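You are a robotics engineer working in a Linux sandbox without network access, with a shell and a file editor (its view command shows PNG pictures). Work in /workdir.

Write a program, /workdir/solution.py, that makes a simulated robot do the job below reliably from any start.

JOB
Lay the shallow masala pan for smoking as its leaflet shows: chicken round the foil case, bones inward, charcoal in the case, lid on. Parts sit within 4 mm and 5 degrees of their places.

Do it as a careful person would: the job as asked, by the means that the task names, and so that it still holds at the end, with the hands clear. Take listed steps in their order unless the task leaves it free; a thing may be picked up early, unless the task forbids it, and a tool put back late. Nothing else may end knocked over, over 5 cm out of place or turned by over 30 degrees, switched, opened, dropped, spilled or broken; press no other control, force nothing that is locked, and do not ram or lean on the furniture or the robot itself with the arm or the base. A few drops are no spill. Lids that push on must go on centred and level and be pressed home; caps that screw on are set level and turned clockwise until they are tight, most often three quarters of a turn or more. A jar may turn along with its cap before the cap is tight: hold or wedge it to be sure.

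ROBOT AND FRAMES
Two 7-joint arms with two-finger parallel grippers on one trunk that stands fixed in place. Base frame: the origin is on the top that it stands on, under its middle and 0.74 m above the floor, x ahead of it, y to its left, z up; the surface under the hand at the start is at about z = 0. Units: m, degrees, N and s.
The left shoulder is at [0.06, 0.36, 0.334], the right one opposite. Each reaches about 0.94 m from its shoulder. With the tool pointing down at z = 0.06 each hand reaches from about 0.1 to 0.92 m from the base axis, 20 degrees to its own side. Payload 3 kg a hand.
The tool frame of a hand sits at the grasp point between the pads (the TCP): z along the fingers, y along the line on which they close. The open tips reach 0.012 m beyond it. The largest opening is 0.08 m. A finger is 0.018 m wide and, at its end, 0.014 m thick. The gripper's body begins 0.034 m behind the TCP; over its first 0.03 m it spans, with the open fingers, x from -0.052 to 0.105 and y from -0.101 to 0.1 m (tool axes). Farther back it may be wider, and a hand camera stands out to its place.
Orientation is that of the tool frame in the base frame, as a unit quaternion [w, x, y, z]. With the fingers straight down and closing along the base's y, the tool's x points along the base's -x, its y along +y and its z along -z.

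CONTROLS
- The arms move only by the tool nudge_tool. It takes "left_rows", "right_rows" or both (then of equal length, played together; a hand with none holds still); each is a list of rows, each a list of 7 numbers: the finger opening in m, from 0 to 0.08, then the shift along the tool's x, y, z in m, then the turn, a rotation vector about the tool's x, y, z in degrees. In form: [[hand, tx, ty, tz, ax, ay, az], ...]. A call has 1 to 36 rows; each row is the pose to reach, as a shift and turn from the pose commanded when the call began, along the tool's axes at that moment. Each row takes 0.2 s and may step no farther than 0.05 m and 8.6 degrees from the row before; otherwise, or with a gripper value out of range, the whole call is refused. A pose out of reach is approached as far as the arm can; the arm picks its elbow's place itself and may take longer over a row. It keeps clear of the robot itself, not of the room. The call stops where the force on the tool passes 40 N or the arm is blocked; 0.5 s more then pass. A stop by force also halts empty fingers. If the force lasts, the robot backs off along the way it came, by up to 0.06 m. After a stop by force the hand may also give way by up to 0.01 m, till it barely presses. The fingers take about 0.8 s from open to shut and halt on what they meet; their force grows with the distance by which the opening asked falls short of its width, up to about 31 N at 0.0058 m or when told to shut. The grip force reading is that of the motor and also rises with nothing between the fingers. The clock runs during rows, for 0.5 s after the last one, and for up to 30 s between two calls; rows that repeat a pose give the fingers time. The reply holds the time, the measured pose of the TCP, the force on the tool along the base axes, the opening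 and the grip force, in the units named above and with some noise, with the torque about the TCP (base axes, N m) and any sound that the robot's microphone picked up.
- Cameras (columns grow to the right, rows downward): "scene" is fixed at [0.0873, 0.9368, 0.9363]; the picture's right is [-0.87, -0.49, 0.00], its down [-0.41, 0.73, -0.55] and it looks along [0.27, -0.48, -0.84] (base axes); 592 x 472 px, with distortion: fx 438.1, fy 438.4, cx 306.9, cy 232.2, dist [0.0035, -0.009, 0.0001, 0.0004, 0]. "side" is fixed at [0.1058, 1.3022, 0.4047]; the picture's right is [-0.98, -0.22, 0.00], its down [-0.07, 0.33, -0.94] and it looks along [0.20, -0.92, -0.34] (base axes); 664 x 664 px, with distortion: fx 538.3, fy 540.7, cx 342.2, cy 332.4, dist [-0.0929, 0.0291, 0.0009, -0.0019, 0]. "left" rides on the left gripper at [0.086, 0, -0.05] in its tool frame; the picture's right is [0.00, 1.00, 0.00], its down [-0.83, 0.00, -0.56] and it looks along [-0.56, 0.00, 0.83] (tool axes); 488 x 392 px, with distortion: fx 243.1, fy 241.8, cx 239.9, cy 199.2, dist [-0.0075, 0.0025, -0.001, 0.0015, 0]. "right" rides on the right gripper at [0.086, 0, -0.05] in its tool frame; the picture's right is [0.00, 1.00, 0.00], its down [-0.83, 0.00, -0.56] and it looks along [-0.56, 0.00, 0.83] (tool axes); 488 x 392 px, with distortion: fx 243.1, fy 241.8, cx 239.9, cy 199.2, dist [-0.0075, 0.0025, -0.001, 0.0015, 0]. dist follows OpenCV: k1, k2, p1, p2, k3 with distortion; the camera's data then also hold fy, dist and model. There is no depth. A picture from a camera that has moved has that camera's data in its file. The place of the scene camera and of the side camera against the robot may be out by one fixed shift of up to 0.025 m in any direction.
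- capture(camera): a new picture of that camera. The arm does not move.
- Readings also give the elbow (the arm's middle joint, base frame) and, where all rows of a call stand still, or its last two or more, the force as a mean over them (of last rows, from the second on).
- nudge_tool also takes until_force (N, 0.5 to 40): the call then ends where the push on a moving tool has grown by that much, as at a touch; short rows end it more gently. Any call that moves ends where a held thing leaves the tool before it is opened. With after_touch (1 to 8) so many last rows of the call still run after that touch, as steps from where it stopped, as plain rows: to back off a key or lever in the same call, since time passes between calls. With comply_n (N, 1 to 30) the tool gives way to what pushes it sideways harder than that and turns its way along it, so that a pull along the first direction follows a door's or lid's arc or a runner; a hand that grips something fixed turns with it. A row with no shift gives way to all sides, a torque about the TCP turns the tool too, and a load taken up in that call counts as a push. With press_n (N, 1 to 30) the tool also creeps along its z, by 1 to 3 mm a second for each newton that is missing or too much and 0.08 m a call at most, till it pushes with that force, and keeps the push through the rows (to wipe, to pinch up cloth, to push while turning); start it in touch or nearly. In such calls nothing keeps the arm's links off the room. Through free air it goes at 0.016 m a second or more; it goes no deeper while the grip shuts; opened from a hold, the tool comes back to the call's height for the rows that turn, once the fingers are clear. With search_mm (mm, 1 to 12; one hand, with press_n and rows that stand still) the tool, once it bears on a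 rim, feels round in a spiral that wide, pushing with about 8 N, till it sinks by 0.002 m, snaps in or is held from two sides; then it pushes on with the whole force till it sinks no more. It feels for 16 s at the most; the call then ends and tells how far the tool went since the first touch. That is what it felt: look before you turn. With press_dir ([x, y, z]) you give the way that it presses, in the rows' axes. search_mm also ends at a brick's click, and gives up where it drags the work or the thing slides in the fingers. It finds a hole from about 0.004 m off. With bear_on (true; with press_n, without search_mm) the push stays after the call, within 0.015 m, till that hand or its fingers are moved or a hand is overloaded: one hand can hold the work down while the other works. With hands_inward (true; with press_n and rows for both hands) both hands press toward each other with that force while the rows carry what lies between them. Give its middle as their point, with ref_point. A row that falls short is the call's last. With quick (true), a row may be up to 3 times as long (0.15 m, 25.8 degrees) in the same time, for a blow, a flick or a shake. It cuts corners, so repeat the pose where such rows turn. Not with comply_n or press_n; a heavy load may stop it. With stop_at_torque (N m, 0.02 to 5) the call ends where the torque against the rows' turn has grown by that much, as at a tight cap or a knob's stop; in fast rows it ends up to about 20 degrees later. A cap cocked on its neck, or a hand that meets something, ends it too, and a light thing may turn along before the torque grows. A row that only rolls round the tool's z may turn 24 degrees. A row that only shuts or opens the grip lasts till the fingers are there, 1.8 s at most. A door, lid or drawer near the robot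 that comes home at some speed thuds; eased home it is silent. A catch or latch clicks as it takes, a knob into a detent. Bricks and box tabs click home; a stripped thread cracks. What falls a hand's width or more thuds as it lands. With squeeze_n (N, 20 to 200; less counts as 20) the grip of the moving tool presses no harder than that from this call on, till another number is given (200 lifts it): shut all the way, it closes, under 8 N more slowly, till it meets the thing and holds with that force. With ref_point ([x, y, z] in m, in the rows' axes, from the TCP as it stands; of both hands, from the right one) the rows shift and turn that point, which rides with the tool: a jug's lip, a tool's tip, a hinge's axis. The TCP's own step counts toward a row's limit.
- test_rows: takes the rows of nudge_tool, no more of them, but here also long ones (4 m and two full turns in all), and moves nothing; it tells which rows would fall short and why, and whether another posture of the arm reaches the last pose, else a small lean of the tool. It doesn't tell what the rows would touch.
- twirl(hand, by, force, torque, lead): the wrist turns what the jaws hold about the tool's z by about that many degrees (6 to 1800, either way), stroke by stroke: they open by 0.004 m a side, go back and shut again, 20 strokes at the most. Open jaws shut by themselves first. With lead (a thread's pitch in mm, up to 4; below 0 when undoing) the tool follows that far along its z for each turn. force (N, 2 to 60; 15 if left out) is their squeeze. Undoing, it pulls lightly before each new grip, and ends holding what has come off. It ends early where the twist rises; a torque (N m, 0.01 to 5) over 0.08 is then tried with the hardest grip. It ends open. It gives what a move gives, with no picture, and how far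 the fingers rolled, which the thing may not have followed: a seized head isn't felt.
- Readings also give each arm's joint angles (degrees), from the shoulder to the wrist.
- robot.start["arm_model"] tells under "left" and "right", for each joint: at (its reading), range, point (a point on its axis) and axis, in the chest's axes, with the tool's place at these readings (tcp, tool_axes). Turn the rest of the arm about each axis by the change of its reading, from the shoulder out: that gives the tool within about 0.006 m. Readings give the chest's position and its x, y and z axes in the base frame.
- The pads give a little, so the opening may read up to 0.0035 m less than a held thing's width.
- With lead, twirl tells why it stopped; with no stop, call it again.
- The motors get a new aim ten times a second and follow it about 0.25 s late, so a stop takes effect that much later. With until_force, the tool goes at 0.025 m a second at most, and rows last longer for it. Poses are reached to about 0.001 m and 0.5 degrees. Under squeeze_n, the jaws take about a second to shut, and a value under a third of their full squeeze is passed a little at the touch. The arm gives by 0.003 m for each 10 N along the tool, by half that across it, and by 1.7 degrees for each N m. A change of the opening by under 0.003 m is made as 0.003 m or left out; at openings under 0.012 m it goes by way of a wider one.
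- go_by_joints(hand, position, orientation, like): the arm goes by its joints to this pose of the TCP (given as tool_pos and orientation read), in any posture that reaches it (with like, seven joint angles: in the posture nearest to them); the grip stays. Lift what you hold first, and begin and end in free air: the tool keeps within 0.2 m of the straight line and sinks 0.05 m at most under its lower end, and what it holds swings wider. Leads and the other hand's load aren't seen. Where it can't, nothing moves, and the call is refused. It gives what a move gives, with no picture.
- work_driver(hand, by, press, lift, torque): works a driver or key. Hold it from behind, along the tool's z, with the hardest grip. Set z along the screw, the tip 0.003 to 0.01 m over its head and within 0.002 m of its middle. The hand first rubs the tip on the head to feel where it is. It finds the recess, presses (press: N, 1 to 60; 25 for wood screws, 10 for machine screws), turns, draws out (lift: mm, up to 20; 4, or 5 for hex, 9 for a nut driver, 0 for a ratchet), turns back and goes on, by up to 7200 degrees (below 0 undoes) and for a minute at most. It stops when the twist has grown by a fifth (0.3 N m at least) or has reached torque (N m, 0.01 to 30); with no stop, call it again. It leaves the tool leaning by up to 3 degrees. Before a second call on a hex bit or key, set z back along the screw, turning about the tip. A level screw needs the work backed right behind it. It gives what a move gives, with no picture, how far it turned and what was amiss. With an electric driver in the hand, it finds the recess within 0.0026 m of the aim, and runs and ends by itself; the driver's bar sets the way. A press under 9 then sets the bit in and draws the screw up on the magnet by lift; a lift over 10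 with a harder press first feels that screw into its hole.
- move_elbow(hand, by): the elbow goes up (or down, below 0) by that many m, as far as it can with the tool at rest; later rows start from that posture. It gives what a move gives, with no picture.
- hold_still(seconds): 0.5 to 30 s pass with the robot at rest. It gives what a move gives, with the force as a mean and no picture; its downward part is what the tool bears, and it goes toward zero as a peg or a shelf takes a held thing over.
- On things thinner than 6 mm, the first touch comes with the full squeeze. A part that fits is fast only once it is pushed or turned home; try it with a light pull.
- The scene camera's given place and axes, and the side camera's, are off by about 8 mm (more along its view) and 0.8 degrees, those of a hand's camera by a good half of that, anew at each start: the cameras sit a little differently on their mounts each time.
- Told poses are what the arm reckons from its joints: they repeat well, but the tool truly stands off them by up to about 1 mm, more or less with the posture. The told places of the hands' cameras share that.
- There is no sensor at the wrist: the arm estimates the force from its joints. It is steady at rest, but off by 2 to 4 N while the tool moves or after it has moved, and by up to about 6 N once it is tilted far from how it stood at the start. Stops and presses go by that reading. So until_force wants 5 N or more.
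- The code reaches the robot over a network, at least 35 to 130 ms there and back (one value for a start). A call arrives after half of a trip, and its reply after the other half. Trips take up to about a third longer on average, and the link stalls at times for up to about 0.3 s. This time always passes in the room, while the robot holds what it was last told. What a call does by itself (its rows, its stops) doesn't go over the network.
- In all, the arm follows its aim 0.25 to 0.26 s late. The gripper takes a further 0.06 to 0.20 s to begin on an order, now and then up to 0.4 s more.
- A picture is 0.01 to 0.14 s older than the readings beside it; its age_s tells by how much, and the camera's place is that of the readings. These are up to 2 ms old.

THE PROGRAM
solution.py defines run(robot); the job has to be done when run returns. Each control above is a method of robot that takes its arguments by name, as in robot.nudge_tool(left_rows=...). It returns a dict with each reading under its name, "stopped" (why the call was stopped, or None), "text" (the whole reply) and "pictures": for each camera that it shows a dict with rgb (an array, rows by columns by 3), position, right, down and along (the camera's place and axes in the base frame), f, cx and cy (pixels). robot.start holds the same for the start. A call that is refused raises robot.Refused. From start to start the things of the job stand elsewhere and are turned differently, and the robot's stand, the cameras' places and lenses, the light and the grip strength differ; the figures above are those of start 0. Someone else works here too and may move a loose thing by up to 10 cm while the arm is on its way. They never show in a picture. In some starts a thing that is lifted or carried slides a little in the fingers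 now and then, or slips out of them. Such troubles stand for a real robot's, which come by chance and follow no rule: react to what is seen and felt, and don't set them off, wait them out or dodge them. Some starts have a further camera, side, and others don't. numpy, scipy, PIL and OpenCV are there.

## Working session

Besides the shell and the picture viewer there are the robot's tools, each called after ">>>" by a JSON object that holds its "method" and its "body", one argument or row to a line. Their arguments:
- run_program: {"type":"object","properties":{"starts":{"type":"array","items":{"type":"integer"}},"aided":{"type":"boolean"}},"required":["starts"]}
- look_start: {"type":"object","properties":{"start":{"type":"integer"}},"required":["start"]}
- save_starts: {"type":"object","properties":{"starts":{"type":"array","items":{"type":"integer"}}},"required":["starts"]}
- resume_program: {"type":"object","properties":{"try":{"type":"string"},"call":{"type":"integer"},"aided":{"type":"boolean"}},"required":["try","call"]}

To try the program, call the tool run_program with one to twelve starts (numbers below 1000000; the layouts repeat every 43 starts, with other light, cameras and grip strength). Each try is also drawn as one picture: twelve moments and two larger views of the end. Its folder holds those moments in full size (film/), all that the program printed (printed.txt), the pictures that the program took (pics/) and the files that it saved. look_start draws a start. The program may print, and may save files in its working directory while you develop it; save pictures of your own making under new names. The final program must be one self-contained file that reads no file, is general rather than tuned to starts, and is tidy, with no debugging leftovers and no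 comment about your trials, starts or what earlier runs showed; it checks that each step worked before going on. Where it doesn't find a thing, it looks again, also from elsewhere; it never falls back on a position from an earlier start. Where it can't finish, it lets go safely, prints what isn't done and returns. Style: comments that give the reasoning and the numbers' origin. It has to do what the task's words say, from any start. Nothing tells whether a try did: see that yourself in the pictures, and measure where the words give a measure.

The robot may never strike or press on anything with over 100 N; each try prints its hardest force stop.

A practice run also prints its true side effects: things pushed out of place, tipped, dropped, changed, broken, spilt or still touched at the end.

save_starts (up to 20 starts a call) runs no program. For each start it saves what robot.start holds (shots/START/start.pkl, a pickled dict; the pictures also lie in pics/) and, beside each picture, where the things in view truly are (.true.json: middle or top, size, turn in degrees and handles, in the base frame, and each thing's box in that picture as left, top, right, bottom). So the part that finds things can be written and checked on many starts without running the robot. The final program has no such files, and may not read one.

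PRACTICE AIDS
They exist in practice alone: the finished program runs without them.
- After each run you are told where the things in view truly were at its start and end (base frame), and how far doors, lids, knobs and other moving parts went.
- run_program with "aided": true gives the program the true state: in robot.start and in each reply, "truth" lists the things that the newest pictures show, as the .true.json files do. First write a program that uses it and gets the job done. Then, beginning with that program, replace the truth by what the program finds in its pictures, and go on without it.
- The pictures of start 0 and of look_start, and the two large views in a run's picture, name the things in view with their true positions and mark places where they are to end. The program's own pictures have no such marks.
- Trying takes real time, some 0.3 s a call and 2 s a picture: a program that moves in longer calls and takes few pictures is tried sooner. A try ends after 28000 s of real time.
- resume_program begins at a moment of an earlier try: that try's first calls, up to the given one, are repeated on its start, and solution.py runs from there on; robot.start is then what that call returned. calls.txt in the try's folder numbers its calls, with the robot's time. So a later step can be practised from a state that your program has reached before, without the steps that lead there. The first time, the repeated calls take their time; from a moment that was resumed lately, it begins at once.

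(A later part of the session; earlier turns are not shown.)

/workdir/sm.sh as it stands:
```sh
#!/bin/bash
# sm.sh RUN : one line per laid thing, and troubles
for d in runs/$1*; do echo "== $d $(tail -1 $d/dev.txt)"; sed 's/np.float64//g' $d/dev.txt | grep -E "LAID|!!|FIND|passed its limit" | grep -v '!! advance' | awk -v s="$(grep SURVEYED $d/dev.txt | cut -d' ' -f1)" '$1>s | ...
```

>>> {"method": "run_program", "body": {
  "starts": [1333,1334,1339,1348],
  "aided": true
}}

```text
start 1333: the program ran to its end; ended at 763 s after 605 calls; force stops 0; side effects: none; picture: runs/070_start1333/film.png
truly, at the start (base frame, m): shallow masala pan middle [0.336, 0.457, 0.038], turned 0.0 degrees; marinated drumstick middle [0.199, 0.797, 0.019], turned -4.0 degrees; marinated drumstick middle [0.199, 0.729, 0.019], turned -4.0 degrees; marinated thigh chunk middle [0.198, 0.661, 0.02], turned -4.0 degrees; marinated drumstick middle [0.297, 0.796, 0.019], turned 0.0 degrees; marinated drumstick middle [0.297, 0.728, 0.019], turned 0.0 degrees; marinated thigh chunk middle [0.296, 0.66, 0.02], turned 0.0 degrees; marinated drumstick middle [0.395, 0.796, 0.019], turned 4.0 degrees; marinated drumstick middle [0.395, 0.728, 0.019], turned 4.0 degrees; marinated thigh chunk middle [0.394, 0.66, 0.02], turned 4.0 degrees; pleated foil case middle [0.562, 0.346, 0.015], turned 3.0 degrees; charcoal chunk middle [0.447, 0.028, 0.012], turned -53.0 degrees; domed pan lid middle [0.237, 0.158, 0.029], turned 83.0 degrees; green tikka cube middle [0.446, -0.055, 0.026], turned -83.0 degrees; orange tikka cube middle [0.378, -0.055, 0.026], turned -97.0 degrees; green tikka cube middle [0.446, -0.125, 0.026], turned -97.0 degrees
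truly, at the end (base frame, m): shallow masala pan middle [0.336, 0.457, 0.038], turned 0.0 degrees; marinated drumstick middle [0.199, 0.797, 0.019], turned -4.0 degrees; marinated drumstick middle [0.199, 0.729, 0.019], turned -4.0 degrees; marinated thigh chunk middle [0.198, 0.661, 0.02], turned -4.0 degrees; marinated drumstick middle [0.297, 0.796, 0.019], turned 0.0 degrees; marinated drumstick middle [0.297, 0.728, 0.019], turned 0.0 degrees; marinated thigh chunk middle [0.296, 0.66, 0.02], turned 0.0 degrees; marinated drumstick middle [0.395, 0.796, 0.019], turned 4.0 degrees; marinated drumstick middle [0.395, 0.728, 0.019], turned 4.0 degrees; marinated thigh chunk middle [0.394, 0.66, 0.02], turned 4.0 degrees; pleated foil case middle [0.5, 0.421, 0.015], turned -60.0 degrees; charcoal chunk middle [0.447, 0.028, 0.012], turned -53.0 degrees; domed pan lid middle [0.237, 0.158, 0.029], turned 83.0 degrees; smoking leaflet middle [0.628, 0.642, 0.133], turned -88.0 degrees; steel chicken tray middle [0.296, 0.727, 0.006], turned -90.0 degrees; three-armed handle middle [0.337, -0.66, 0.016], turned -90.0 degrees
truly, parts that move: light switch rocker turns from -7 (shut) to 7 (open) degrees: 7 at the start, 7 to 7 on the way, 7 at the end
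Stopped: the foil case is not in its place. Not done: foil case, drumstick, drumstick, drumstick, drumstick, drumstick, drumstick, chunk, chunk, chunk, charcoal, lid.

start 1334: the program ran to its end; ended at 575 s after 475 calls; force stops 0; side effects: none; picture: runs/070_start1334/film.png
truly, at the start (base frame, m): shallow masala pan middle [0.303, 0.458, 0.038], turned -2.0 degrees; marinated drumstick middle [0.227, 0.814, 0.019], turned -2.0 degrees; marinated drumstick middle [0.229, 0.746, 0.019], turned -2.0 degrees; marinated thigh chunk middle [0.23, 0.678, 0.02], turned -2.0 degrees; marinated drumstick middle [0.325, 0.817, 0.019], turned 2.0 degrees; marinated drumstick middle [0.327, 0.749, 0.019], turned 2.0 degrees; marinated thigh chunk middle [0.328, 0.681, 0.02], turned 2.0 degrees; marinated drumstick middle [0.423, 0.819, 0.019], turned 6.0 degrees; marinated drumstick middle [0.425, 0.752, 0.019], turned 6.0 degrees; marinated thigh chunk middle [0.426, 0.683, 0.02], turned 6.0 degrees; pleated foil case middle [0.49, 0.12, 0.015], turned -113.0 degrees; charcoal chunk middle [0.509, 0.342, 0.012], turned 102.0 degrees; domed pan lid middle [0.304, 0.178, 0.029], turned -88.0 degrees; green tikka cube middle [0.446, -0.055, 0.026], turned -83.0 degrees; orange tikka cube middle [0.378, -0.055, 0.026], turned -97.0 degrees; green tikka cube middle [0.446, -0.125, 0.026], turned -97.0 degrees
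truly, at the end (base frame, m): 
truly, parts that move: light switch rocker turns from -7 (shut) to 7 (open) degrees: 7 at the start, 7 to 7 on the way, 7 at the end
Stopped: the foil case is not in its place. Not done: foil case, drumstick, drumstick, drumstick, drumstick, drumstick, drumstick, chunk, chunk, chunk, charcoal, lid.

start 1339: the program ran to its end; ended at 714 s after 570 calls; force stops 0; side effects: none; picture: runs/070_start1339/film.png
truly, at the start (base frame, m): shallow masala pan middle [0.312, 0.502, 0.038], turned 5.0 degrees; marinated drumstick middle [0.243, 0.866, 0.019], turned 1.0 degrees; marinated drumstick middle [0.249, 0.798, 0.019], turned 1.0 degrees; marinated thigh chunk middle [0.254, 0.73, 0.02], turned 1.0 degrees; marinated drumstick middle [0.341, 0.874, 0.019], turned 5.0 degrees; marinated drumstick middle [0.346, 0.806, 0.019], turned 5.0 degrees; marinated thigh chunk middle [0.351, 0.738, 0.02], turned 5.0 degrees; marinated drumstick middle [0.439, 0.882, 0.019], turned 9.0 degrees; marinated drumstick middle [0.444, 0.815, 0.019], turned 9.0 degrees; marinated thigh chunk middle [0.449, 0.747, 0.02], turned 9.0 degrees; pleated foil case middle [0.676, 0.266, 0.015], turned 11.0 degrees; charcoal chunk middle [0.499, 0.149, 0.012], turned 53.0 degrees; domed pan lid middle [0.263, 0.184, 0.029], turned 92.0 degrees; green tikka cube middle [0.446, -0.005, 0.026], turned -83.0 degrees; green tikka cube middle [0.446, -0.075, 0.026], turned -97.0 degrees; orange tikka cube middle [0.379, -0.005, 0.026], turned -97.0 degrees
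truly, at the end (base frame, m): shallow masala pan middle [0.312, 0.502, 0.038], turned 5.0 degrees; marinated drumstick middle [0.243, 0.866, 0.019], turned 1.0 degrees; marinated drumstick middle [0.249, 0.798, 0.019], turned 1.0 degrees; marinated thigh chunk middle [0.254, 0.73, 0.02], turned 1.0 degrees; marinated drumstick middle [0.341, 0.874, 0.019], turned 5.0 degrees; marinated drumstick middle [0.346, 0.806, 0.019], turned 5.0 degrees; marinated thigh chunk middle [0.351, 0.738, 0.02], turned 5.0 degrees; marinated drumstick middle [0.439, 0.882, 0.019], turned 9.0 degrees; marinated drumstick middle [0.444, 0.815, 0.019], turned 9.0 degrees; marinated thigh chunk middle [0.449, 0.747, 0.02], turned 9.0 degrees; pleated foil case middle [0.55, 0.205, 0.027], turned -156.0 degrees; charcoal chunk middle [0.499, 0.149, 0.012], turned 53.0 degrees; domed pan lid middle [0.263, 0.184, 0.029], turned 92.0 degrees; paneer cube middle [0.312, -0.145, 0.022], turned -83.0 degrees; onion chunk middle [0.245, -0.145, 0.021], turned -97.0 degrees; paneer cube middle [0.312, -0.075, 0.022], turned -90.0 degrees
truly, parts that move: light switch rocker turns from -7 (shut) to 7 (open) degrees: 7 at the start, 7 to 7 on the way, 7 at the end
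Stopped: the foil case is nowhere to be seen. Not done: foil case, drumstick, drumstick, drumstick, drumstick, drumstick, drumstick, chunk, chunk, chunk, charcoal, lid.

start 1348: the program ran to its end; ended at 421 s after 345 calls; force stops 0; side effects: none; picture: runs/070_start1348/film.png
truly, at the start (base frame, m): shallow masala pan middle [0.296, 0.446, 0.038], turned -3.0 degrees; marinated drumstick middle [0.186, 0.785, 0.019], turned 4.0 degrees; marinated drumstick middle [0.196, 0.718, 0.019], turned 4.0 degrees; marinated thigh chunk middle [0.206, 0.651, 0.02], turned 4.0 degrees; marinated drumstick middle [0.283, 0.8, 0.019], turned 8.0 degrees; marinated drumstick middle [0.293, 0.733, 0.019], turned 8.0 degrees; marinated thigh chunk middle [0.303, 0.665, 0.02], turned 8.0 degrees; marinated drumstick middle [0.38, 0.815, 0.019], turned 12.0 degrees; marinated drumstick middle [0.39, 0.747, 0.019], turned 12.0 degrees; marinated thigh chunk middle [0.4, 0.68, 0.02], turned 12.0 degrees; pleated foil case middle [0.463, 0.2, 0.015], turned 144.0 degrees; charcoal chunk middle [0.46, 0.023, 0.012], turned -92.0 degrees; domed pan lid middle [0.205, 0.142, 0.029], turned 91.0 degrees; kebab stand leaflet middle [0.634, -0.38, 0.133], turned -90.0 degrees; green tikka cube middle [0.446, -0.195, 0.026], turned -90.0 degrees; orange tikka cube middle [0.379, -0.195, 0.026], turned -83.0 degrees
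truly, at the end (base frame, m): shallow masala pan middle [0.296, 0.446, 0.038], turned -3.0 degrees; marinated drumstick middle [0.186, 0.785, 0.019], turned 4.0 degrees; marinated drumstick middle [0.196, 0.718, 0.019], turned 4.0 degrees; marinated thigh chunk middle [0.206, 0.651, 0.02], turned 4.0 degrees; marinated drumstick middle [0.283, 0.8, 0.019], turned 8.0 degrees; marinated drumstick middle [0.293, 0.733, 0.019], turned 8.0 degrees; marinated thigh chunk middle [0.303, 0.665, 0.02], turned 8.0 degrees; marinated drumstick middle [0.38, 0.815, 0.019], turned 12.0 degrees; marinated drumstick middle [0.39, 0.747, 0.019], turned 12.0 degrees; marinated thigh chunk middle [0.4, 0.68, 0.02], turned 12.0 degrees; pleated foil case middle [0.583, 0.005, 0.027], turned 162.0 degrees; charcoal chunk middle [0.459, 0.023, 0.012], turned -93.0 degrees; domed pan lid middle [0.205, 0.142, 0.029], turned 91.0 degrees; orange tikka cube middle [0.379, -0.195, 0.026], turned -83.0 degrees; paneer cube middle [0.311, -0.195, 0.022], turned -83.0 degrees; orange tikka cube middle [0.379, -0.125, 0.026], turned -90.0 degrees
truly, parts that move: light switch rocker turns from -7 (shut) to 7 (open) degrees: 7 at the start, 7 to 7 on the way, 7 at the end
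Stopped: the foil case is nowhere to be seen. Not done: foil case, drumstick, drumstick, drumstick, drumstick, drumstick, drumstick, chunk, chunk, chunk, charcoal, lid.
```

```bash
cd /workdir && ./sm.sh 070 2>&1 | cut -c1-220 | head -80; wc -l src/*; cat build.sh
```

```text
== runs/070_start1333 605 763s END real 640 cpu 70
124 !! DROP 1.0 50 145|125 FIND foil case|125 FIND pan|139 !! LIES False [0.34 0.4  0.04]|139 !! TURN|170 !! see it is not where it was match -0.01|170 !! set_down it is not where it was match -0.01|170 !! turn_over it i
== runs/070_start1334 475 574s END real 479 cpu 50
111 !! DROP 1.0 50 145|112 FIND foil case|112 FIND pan|128 !! LIES False [0.3  0.5  0.04]|128 !! TURN|144 !! take it has slipped out of the fingers match 1.50|144 !! turn_over it has slipped out of the fingers match 1.50
== runs/070_start1339 570 713s END real 656 cpu 119
106 !! DROP 0.15 50 145|107 FIND foil case|118 !! LIES True [0.55 0.23 0.  ]|144 foil case s(0.1 -0. -0.) T(-1. 0.1 0 t0)|192 !! DROP 0.15 50 145|193 FIND foil case|205 !! LIES True [0.54 0.39 0.  ]|229 foil case s(-0.7 
== runs/070_start1348 345 420s END real 382 cpu 48
107 !! DROP 0.35 50 145|108 FIND foil case|120 !! LIES False [0.47 0.12 0.03]|120 !! TURN|133 !! take it has slipped out of the fingers match 1.47|133 !! turn_over it has slipped out of the fingers match 1.47|135 FIND fo
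    1 src/00_dev.py
  135 src/10_base.py
  350 src/20_motion.py
  152 src/30_picture.py
   93 src/31_shapes.py
   64 src/32_spotting.py
  243 src/40_things.py
  275 src/41_eyes.py
  485 src/42_cook.py
   32 src/dev_help.py
   85 src/dev_run.py
 1915 total
#!/bin/bash
# build.sh [final]
cd /workdir; cat src/10_base.py src/20_motion.py src/3*.py src/4*.py > final.py
if [ "$1" = final ]; then cp final.py solution.py; else cat final.py src/dev_run.py $1 > solution.py; fi
python3 -m py_compile solution.py; python3 -m pyflakes final.py 2>/dev/null; wc -l solution.py
```

```bash
cd /workdir && cat src/10_base.py src/20_motion.py
```

```text
"""Lay the masala pan for smoking: foil case, drumsticks, chunks, charcoal, lid.

The left hand does all of it, by its own camera. That camera is first calibrated on the pan's rim,
and each thing is found by matching the outline of its shape to the edges in the pictures. A thing
is looked at on the way down to it and again after it has been set down, and is moved anew till it
is seen in its place. The whole pan is checked before the charcoal goes in, before the lid goes on,
and through the glass afterward.

Lengths are in m and angles in degrees. Poses are in the base frame, places in the pan's.
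"""

from collections import namedtuple
from contextlib import suppress
from copy import copy
from functools import cached_property

import cv2
import numpy as np
from scipy import ndimage
from scipy.optimize import least_squares
from scipy.spatial.distance import cdist
from scipy.spatial.transform import Rotation


class Failed(Exception):
    """A step that could not be done."""


class Setback(Failed):
    """A step that went amiss, and that a new look and a new try may mend."""


class Misjudged(Setback):
    """A closer look has shown that a thing lies otherwise than the move was planned for."""


# ---------------------------------------------------------------- geometry

def rot_z(degrees):
    """Turn(s) about z; an array of angles gives an array of matrices."""
    a = np.radians(degrees)
    c, s, o = np.cos(a), np.sin(a), np.zeros_like(a)
    return np.moveaxis(np.array([[c, -s, o], [s, c, o], [o, o, o + 1]]), (0, 1), (-2, -1))


def rot_y(degrees):
    a = np.radians(degrees)
    c, s, o = np.cos(a), np.sin(a), np.zeros_like(a)
    return np.moveaxis(np.array([[c, o, s], [o, o + 1, o], [-s, o, c]]), (0, 1), (-2, -1))


def rot_x(degrees):
    return rot_z(-90) @ rot_y(degrees) @ rot_z(90)


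def rot_vec(radians):
    return cv2.Rodrigues(np.asarray(radians, float))[0]


class Pose:
    """A place p and a turn R. a @ b chains poses; pose(points) carries points."""

    def __init__(self, p=(0, 0, 0), R=np.eye(3)):
        self.p, self.R = np.array(p, float), np.array(R, float)

    def __matmul__(self, other):
        return Pose(self(other.p), self.R @ other.R)

    def __call__(self, points):
        return np.asarray(points) @ self.R.T + self.p

    def inv(self):
        return Pose(-self.R.T @ self.p, self.R.T)

    def shifted(self, by):
        return Pose(self.p + by, self.R)

    def at_height(self, z):
        return Pose([self.p[0], self.p[1], z], self.R)

    def nudged(self, step):
        """Shifted by step[:3] and turned about its own origin by step[3:] (outer axes)."""
        return Pose(self.p + step[:3], rot_vec(step[3:]) @ self.R)

    def toward(self, other, count):
        """So many even steps along the straight way to another pose."""
        change = np.r_[other.p - self.p, Rotation.from_matrix(other.R @ self.R.T).as_rotvec()]
        return [self.nudged(change * (i + 1) / count) for i in range(count)]

    def gap(self, other):
        """Distance in m and angle in degrees to another pose."""
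        angle = Rotation.from_matrix(self.R.T @ other.R).magnitude()
        return float(np.linalg.norm(self.p - other.p)), float(np.degrees(angle))

    @property
    def yaw(self):
        return heading(self.R[:, 0])


def heading(vector):
    return float(np.degrees(np.arctan2(vector[1], vector[0])))


def apart(a, b):
    """The level distance between two points."""
    return float(np.hypot(a[0] - b[0], a[1] - b[1]))


def flat(x, y, z, yaw=0.0):
    return Pose([x, y, z], rot_z(yaw))


def pointing_down(yaw, lean=0.0):
    """Tool axes with the fingers down and the hand's camera out toward the heading yaw.

    A positive lean tips the hand away from that heading, which lifts the camera.
    """
    return rot_z(yaw) @ rot_y(-lean) @ np.diag([1.0, -1.0, -1.0])


def circle(radius, z, count):
    a = np.linspace(0, 2 * np.pi, count, endpoint=False)
    return np.c_[radius * np.cos(a), radius * np.sin(a), np.full(count, z)]


def segment_distance(points, a, b):
    """Distance of points (..., n, 3) from the segment(s) a-b (..., 3)."""
    a, b = np.asarray(a, float)[..., None, :], np.asarray(b, float)[..., None, :]
    t = ((points - a) * (b - a)).sum(-1) / ((b - a) ** 2).sum(-1)
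    return np.linalg.norm(points - a - np.clip(t, 0, 1)[..., None] * (b - a), axis=-1)


def thinned(points, spacing):
    """One of the points for each cube of that size."""
    return points[np.unique(np.round(points / spacing), axis=0, return_index=True)[1]]


# ---------------------------------------------------------------- the arms

# The chain of start["arm_model"] with all joints at zero: axes alternate between z and y.
UPPER_ARM = np.array([0.0825, 0.0, 0.316])
FOREARM = np.array([-0.0825, 0.0, 0.384])
WRIST_TO_TCP = np.array([-0.088, 0.0, 0.207])
CAMERA_AT = np.array([0.086, 0.0, -0.05])
TIP_REACH, FINGER_HALF_WIDTH, FINGER_THICKNESS = 0.012, 0.009, 0.014
TRAVEL_GAP = 0.012      # kept from everything on a way by joints
MOST_ROWS = 36
NO_LOAD = np.zeros((0, 4))
WALL_X = 0.735          # where the top meets the wall behind it


def hand_balls(opening):
    """The hand as balls (x, y, z, radius) in the tool frame, from its given spans and from feeling its edges."""
    balls = []
    for side in (-1, 1):
        y = side * (opening / 2 + FINGER_THICKNESS / 2)
        balls += [(x, y, 0.005, 0.007) for x in (-0.003, 0.003)]
        balls += [(0, y + side * 0.001, -0.008, 0.009), (0, y + side * 0.005, -0.024, 0.011)]
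    balls += [(x, y, -0.042, 0.0075) for x in (-0.0124, 0.0124) for y in np.linspace(-0.0905, 0.0905, 13)]
    balls += [(0, y, -0.072, 0.029) for y in np.linspace(-0.074, 0.074, 7)]
    balls += [(-0.036, 0, -0.066, 0.017), (-0.036, 0, -0.09, 0.017),      # cable plug
              (-0.047, 0, -0.051, 0.007),
              (0.086, 0, -0.054, 0.022), (0.055, 0, -0.075, 0.012),       # camera and its stalk
              (0, 0, -0.13, 0.046), (0, 0.065, -0.128, 0.032), (0, -0.03, -0.128, 0.03),
              (0, 0, -0.18, 0.05), (0, 0, -0.225, 0.052)]                 # flange and last joint
    return np.array(balls)


class Arm:
    """One arm: its kinematics, its ways through the room and the calls that move it."""

    def __init__(self, robot, side, room):
        self.robot, self.side, self.room = robot, side, room
        model = robot.start["arm_model"][side]
        self.limits = np.array(model["range"], float)
        self.shoulder = np.array(robot.start["chest position"]) + model["point"][0]
        self.sense = np.sign(model["axis"][0][2])    # the left arm's z joints count backward
        self.load = NO_LOAD                          # balls round what the hand holds
        self.held_width = 0.0                        # how wide that was between the pads
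        self.random = np.random.default_rng(0)
        self.reply = robot.start
        self.opening = min(self.width, 0.08)         # the commanded opening

    # -- readings

    @property
    def pose(self):
        w, x, y, z = self.reply[self.side + "_orientation"]
        return Pose(self.reply[self.side + "_tool_pos"], Rotation.from_quat([x, y, z, w]).as_matrix())

    @property
    def joints(self):
        return np.array(self.reply[self.side + "_joint angles"], float)

    @property
    def width(self):
        return float(self.reply[self.side + "_grip_width"])

    def note(self, reply):
        """Take in a reply. The fingers keep squeezing, so they close up if the load is gone."""
        self.reply = reply
        if len(self.load) and self.width < self.held_width - 0.012:
            self.load = NO_LOAD
            raise Setback("it has slipped out of the fingers")

    # -- kinematics

    def frames(self, q):
        """TCP, tool axes, elbow and wrist for joint angles (n, 7)."""
        upper = rot_z(self.sense * q[:, 0]) @ rot_y(q[:, 1]) @ rot_z(self.sense * q[:, 2])
        fore = upper @ rot_y(q[:, 3])
        hand = fore @ rot_z(self.sense * q[:, 4]) @ rot_y(q[:, 5])
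        elbow = self.shoulder + upper @ UPPER_ARM
        wrist = elbow + fore @ FOREARM
        return wrist + hand @ WRIST_TO_TCP, hand @ rot_z(self.sense * q[:, 6]), elbow, wrist

    def postures(self, pose):
        """All postures for a pose: four for each angle of the last joint, NaN where there is none."""
        q7 = np.arange(self.limits[6, 0] + 2, self.limits[6, 1], 3.0)
        hand = pose.R @ rot_z(-self.sense * q7)
        span = pose.p - hand @ WRIST_TO_TCP - self.shoulder
        a, b = np.linalg.norm(UPPER_ARM), np.linalg.norm(FOREARM)
        found = []
        with np.errstate(invalid="ignore"):
            # The distance from shoulder to wrist fixes the elbow's bend; the same vector,
            # seen from the forearm and from the hand, then fixes the two wrist joints.
            q4 = np.degrees(np.arccos(((span ** 2).sum(1) - a * a - b * b) / (2 * a * b))
                            + np.arctan2(UPPER_ARM[0], UPPER_ARM[2]) - np.arctan2(FOREARM[0], FOREARM[2]))
            in_fore = rot_y(-q4) @ UPPER_ARM + FOREARM
            in_hand = np.einsum("nij,ni->nj", hand, span)
            for wrist_way in (1, -1):
                q6 = np.degrees(wrist_way * np.arccos(in_fore[:, 2] / np.hypot(in_hand[:, 0], in_hand[:, 2]))
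                                - np.arctan2(in_hand[:, 0], in_hand[:, 2]))
                bent = np.einsum("nij,nj->ni", rot_y(q6), in_hand)
                q5 = np.degrees(np.arctan2(0, in_fore[:, 0]) - np.arctan2(bent[:, 1], bent[:, 0]))
                upper = hand @ rot_y(-q6) @ rot_z(-q5) @ rot_y(-q4)
                for way in (1, -1):
                    q1 = np.degrees(np.arctan2(way * upper[:, 1, 2], way * upper[:, 0, 2]))
                    q2 = way * np.degrees(np.arccos(upper[:, 2, 2]))
                    q3 = np.degrees(np.arctan2(way * upper[:, 2, 1], -way * upper[:, 2, 0]))
                    found.append(np.c_[self.sense * q1, q2, self.sense * q3, q4, self.sense * q5, q6, q7])
        middle = self.limits.mean(1)
        return (np.vstack(found) - middle + 180) % 360 - 180 + middle

    def slack(self, q):
        """Degrees to the nearest joint limit."""
        return np.nan_to_num(np.minimum(q - self.limits[:, 0], self.limits[:, 1] - q).min(-1), nan=-1.0)

    # -- clearance

    def balls(self, q, hand):
        """Centres (n, m, 3) and radii of the hand's balls and of those round forearm and upper arm."""
        tcp, axes, elbow, wrist = self.frames(q)
        joint7 = tcp - axes[:, :, 2] * WRIST_TO_TCP[2]
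        links = [(wrist + joint7) / 2] + [wrist + (elbow - wrist) * t for t in (0, 0.15, 0.3, 0.5, 0.75, 1)]
        links.append((elbow + self.shoulder) / 2)
        centres = np.concatenate([tcp[:, None] + np.einsum("nij,mj->nmi", axes, hand[:, :3]),
                                  np.stack(links, 1)], 1)
        # The wrist and the forearm's lower part bulge to one side, hence their larger balls.
        return centres, np.r_[hand[:, 3], 0.06, 0.085, 0.09, 0.075, 0.075, 0.08, 0.11, 0.08]

    def clearance(self, q, load=None, reaching=False):
        """The least gap of each posture to the room, the other arm and this arm itself.

        The links are to stay above the loose things, and so is the hand unless it is reaching for one.
        """
        hand = np.vstack([self.load if load is None else load, hand_balls(0.08)])
        centres, radii = self.balls(q, hand)
        floors = np.where((np.arange(len(radii)) < len(hand)) & reaching, -1.0, self.room.floor(centres))
        gaps = np.minimum(self.room.distance(centres), centres[..., 2] - floors) - radii
        other = self.room.arms["right" if self.side == "left" else "left"]
        theirs, their_radii = other.balls(other.joints[None], hand_balls(0.08))
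        big = their_radii > 0.019
        between = cdist(centres.reshape(-1, 3), theirs[0, big]) - their_radii[big]
        gaps = np.minimum(gaps, between.min(1).reshape(gaps.shape) - radii - 0.02)
        gaps = np.minimum(gaps, segment_distance(centres, other.shoulder * [1, 1, 0], other.shoulder) - 0.13 - radii)

        # Against itself only the hand and the wrist count: the joint limits part the rest.
        outer, outer_radii = centres[:, :-6], radii[:-6]
        cross = rot_z(self.sense * q[:, 0]) @ np.array([0, 0.065, 0])
        foot = self.shoulder * [1, 1, 0.1]
        _, _, elbow, wrist = self.frames(q)
        own = np.minimum.reduce([
            segment_distance(outer, self.shoulder * [1, 1, 0], self.shoulder) - 0.075,
            segment_distance(outer, foot - [0.01, 0, 0], foot - [0.08, 0, 0]) - 0.10,
            segment_distance(outer, self.shoulder - cross, self.shoulder + cross) - 0.07,
            segment_distance(outer, np.broadcast_to(self.shoulder, elbow.shape), elbow) - 0.07]) - outer_radii
        palm = len(hand) - 2
        folded = segment_distance(centres[:, :palm], elbow, wrist + (elbow - wrist) * 0.2) - 0.07 - radii[:palm]
        return np.minimum.reduce([gaps.min(1), own.min(1), folded.min(1)])

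    # -- planning

    def options(self, stroke, load=None):
        """Postures at stroke[0] from which the arm can follow the stroke's poses, with their costs.

        Near its own column the arm has little slack, and no one posture reaches all of
        the pan; so each stroke gets the posture that keeps farthest from the limits.
        """
        poses = [stroke[0]]
        for a, b in zip(stroke, stroke[1:]):
            poses += a.toward(b, int(np.ceil(a.gap(b)[0] / 0.03 + 1e-6)))
        after = None
        for i, pose in reversed(list(enumerate(poses))):
            q = self.postures(pose)
            q = q[self.slack(q) > 1.5]
            if len(q) and i == 0:
                q = q[self.clearance(q, load) > TRAVEL_GAP]
            gaps = self.clearance(q, NO_LOAD, reaching=True) if len(q) else np.zeros(0)
            # Slack beyond 15 degrees gains nothing; an elbow swung far to the side is awkward;
            # and the robot may refuse to come within 0.03 of itself.
            cost = (12 * np.maximum(0, 15 - self.slack(q)) + 2 * np.maximum(0, np.abs(q[:, 1]) - 55)
                    + np.where(gaps > 0.002, 4000 * np.maximum(0, 0.03 - gaps), np.inf))
            if after is not None:
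                swing = np.abs(q[:, None] - after[0]).max(-1)
                onward = np.maximum(after[1], cost[:, None]) + np.where(swing < 22, swing ** 2 / 10, np.inf)
                cost = onward.min(1, initial=np.inf)
            after = q[np.isfinite(cost)], cost[np.isfinite(cost)]
        return after

    def effort(self, stroke, load=None):
        """How awkward a stroke is at best; infinite if the arm can't do it."""
        return self.options(stroke, load)[1].min(initial=np.inf)

    def way_is_free(self, a, b, gap):
        q = np.linspace(a, b, int(np.abs(b - a).max() / 2.5) + 2)
        if self.clearance(q[::4]).min() < gap or self.clearance(q).min() < gap:
            return False
        # What is carried stays within 60 degrees of hanging straight down.
        return not len(self.load) or self.frames(q)[1][:, 2, 2].max() < -np.cos(np.radians(60))

    def plan(self, goal):
        """A free way in joint space: two random trees grown toward each other, then shortened."""
        start = self.joints
        gap = min(TRAVEL_GAP, self.clearance(np.array([start, goal])).min() - 0.002)
        way = [start, goal] if self.way_is_free(start, goal, gap) else None
        trees = [[[start]], [[goal]]]
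        for turn in range(0 if way else 600):
            sample = start + (goal - start) * self.random.random() + self.random.normal(0, 12 + turn / 8, 7)
            sample = np.clip(sample, self.limits[:, 0] + 10, self.limits[:, 1] - 10)
            if self.clearance(sample[None])[0] < TRAVEL_GAP:
                continue
            joined = []
            for tree in trees:
                branch = min(tree, key=lambda b: np.abs(b[-1] - sample).sum())
                if self.way_is_free(branch[-1], sample, gap):
                    tree.append(branch + [sample])
                    joined.append(branch)
            if len(joined) == 2:
                way = joined[0] + [sample] + joined[1][::-1]
                break
        i = 0
        while way and i + 2 < len(way):
            if self.way_is_free(way[i], way[i + 2], gap):
                del way[i + 1]
            else:
                i += 1
        return way

    # -- moving

    def travel(self, stroke):
        """Go by joints to stroke[0], in a posture from which the arm can follow the whole stroke."""
        distance, angle = self.pose.gap(stroke[0])
        if distance < 0.02 and angle < 15 and self.can_follow(stroke) and self.move(stroke[0]):
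            return
        postures, cost = self.options(stroke)
        for _ in range(8):
            if not np.isfinite(cost).any():
                break
            goal = postures[np.argmin(cost + 0.35 * np.abs(postures - self.joints).sum(1))]
            alike = np.abs(postures - goal).max(1) < 30
            way = self.plan(goal)
            if way and not self.follow(way):
                cost[alike] += 40
                continue
            if way and self.move(stroke[0]) and (len(stroke) == 1 or self.can_follow(stroke[1:])):
                return
            cost[alike] = np.inf
        raise Setback("the %s arm finds no way to %s" % (self.side, stroke[-1].p.round(3)))

    def revisit(self, pose, joints):
        """Go back to a pose in the same posture, where the arm errs as it did; another may differ by 3 mm."""
        way = self.plan(joints)
        if not (way and self.follow(way) and self.move(pose)):
            self.travel([pose])

    def follow(self, way):
        """Follow a way in joint space; False if the arm has left it.

        go_by_joints picks its own way on a long move, so it is led in short legs. Where it
        refuses a leg, rows take the hand along the same line and the arm places the elbow.
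        """
        legs = [way[0]]
        for a, b in zip(way, way[1:]):
            legs += list(np.linspace(a, b, int(np.ceil(np.abs(b - a).max() / 35 + 1e-6)) + 1)[1:])
        for a, b in zip(legs, legs[1:]):
            if np.abs(self.joints - a).max() > 25:
                return False
            poses = [Pose(p, R) for p, R in zip(*self.frames(np.linspace(a, b, 4)[1:])[:2])]
            x, y, z, w = Rotation.from_matrix(poses[-1].R).as_quat().tolist()
            try:
                self.note(self.robot.go_by_joints(hand=self.side, position=poses[-1].p.tolist(),
                                                  orientation=[w, x, y, z], like=b.tolist()))
            except self.robot.Refused:
                if not self.move(*poses):
                    return False
            if self.reply["stopped"]:
                return False
        return True

    def steps(self, poses, step):
        """Even steps along straight lines from the tool's pose through the given ones."""
        steps = []
        for a, b in zip([self.pose, *poses], poses):
            distance, angle = a.gap(b)
            steps += a.toward(b, int(max(1, np.ceil(distance / step), np.ceil(angle / 7))))
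        return steps

    def rows(self, steps):
        """Counted from the measured pose, rows also make up for what the arm lags behind its aim."""
        rows = [self.pose.inv() @ step for step in steps]
        return {self.side + "_rows": [[self.opening, *row.p.tolist(),
                                       *Rotation.from_matrix(row.R).as_rotvec(degrees=True).tolist()] for row in rows]}

    def can_follow(self, poses):
        reply = self.robot.test_rows(**self.rows(self.steps(poses, 0.03)[:MOST_ROWS]))
        return "every row is in reach" in reply["text"]

    def move(self, *poses, step=0.03, **limits):
        """Move in straight lines; False if the tool was stopped or fell short."""
        steps = self.steps(poses, step)
        for first in range(0, len(steps), MOST_ROWS):
            part = steps[first:first + MOST_ROWS]
            self.note(self.robot.nudge_tool(**self.rows(part), **limits))
            distance, angle = self.pose.gap(part[-1])
            if self.reply["stopped"] or distance > 0.006 or angle > 3:
                return False
        return True

    def rise(self, *poses, step=0.03):
        """Move up. Folded tightly, the arm may halt short of its own shoulder; 0.05 farther out it gets past."""
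        farther = poses[-1].shifted(rot_z(heading(poses[-1].p - self.shoulder)) @ [0.05, 0, 0])
        if not (self.move(*poses, step=step) or (self.joints[3] > 160 and self.move(farther, step=step))):
            raise Setback("the hand was held up as it rose")

    def set_grip(self, opening, **limits):
        self.opening = float(np.clip(opening, 0.0, 0.08))
        self.reply = self.robot.nudge_tool(**{self.side + "_rows": [[self.opening] + [0.0] * 6] * 2}, **limits)


def leaflet_distance(points):
    """A leaflet is a wedge behind its lower edge: 0.42 wide, 0.265 high, leaning back by 30 degrees."""
    x, y, z = np.moveaxis(points, -1, 0)
    outside = np.stack([0.5 * z - 0.866 * x, np.abs(y) - 0.21, z - 0.265])
    return np.linalg.norm(np.maximum(outside, 0), axis=0) + np.minimum(outside.max(0), 0)


class Room:
    """What the arms must keep clear of, beyond the top and the loose things on it."""

    def __init__(self, robot):
        self.arms = {side: Arm(robot, side, self) for side in ("left", "right")}
        self.leaflets = []
        self.covered = None     # the pan, while the lid may be on it

    def floor(self, points):
        """The height that no loose thing passes: the pan's rim is 0.075 high, the lid's knob on it 0.125."""
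        off = np.linalg.norm((points - self.covered.pose.p)[..., :2], axis=-1) if self.covered else 1.0
        return np.maximum(0.08, 0.14 - 0.45 * off)

    def distance(self, points):
        x, z = points[..., 0], points[..., 2]
        # The switch stands 0.015 out of the wall, from 0.38 up.
        gaps = WALL_X - x - 0.015 * (z > 0.33)
        # The mast rises from a clamp between the arms and leans back.
        gaps = np.minimum(gaps, segment_distance(points, [0, 0, 0], [-0.15, 0, 1.0]) - 0.09)
        # Until the leaflets have been seen, one may stand anywhere along the wall.
        seen = [leaflet.inv()(points) for leaflet in self.leaflets]
        return np.minimum.reduce([gaps, *map(leaflet_distance, seen or [points * [1, 0, 1] - [0.51, 0, 0]])])

    def hides(self, point, camera):
        """Whether a leaflet stands between the two."""
        sight = np.linspace(camera, point, 100)
        return any(leaflet_distance(leaflet.inv()(sight)).min() < 0 for leaflet in self.leaflets)
```

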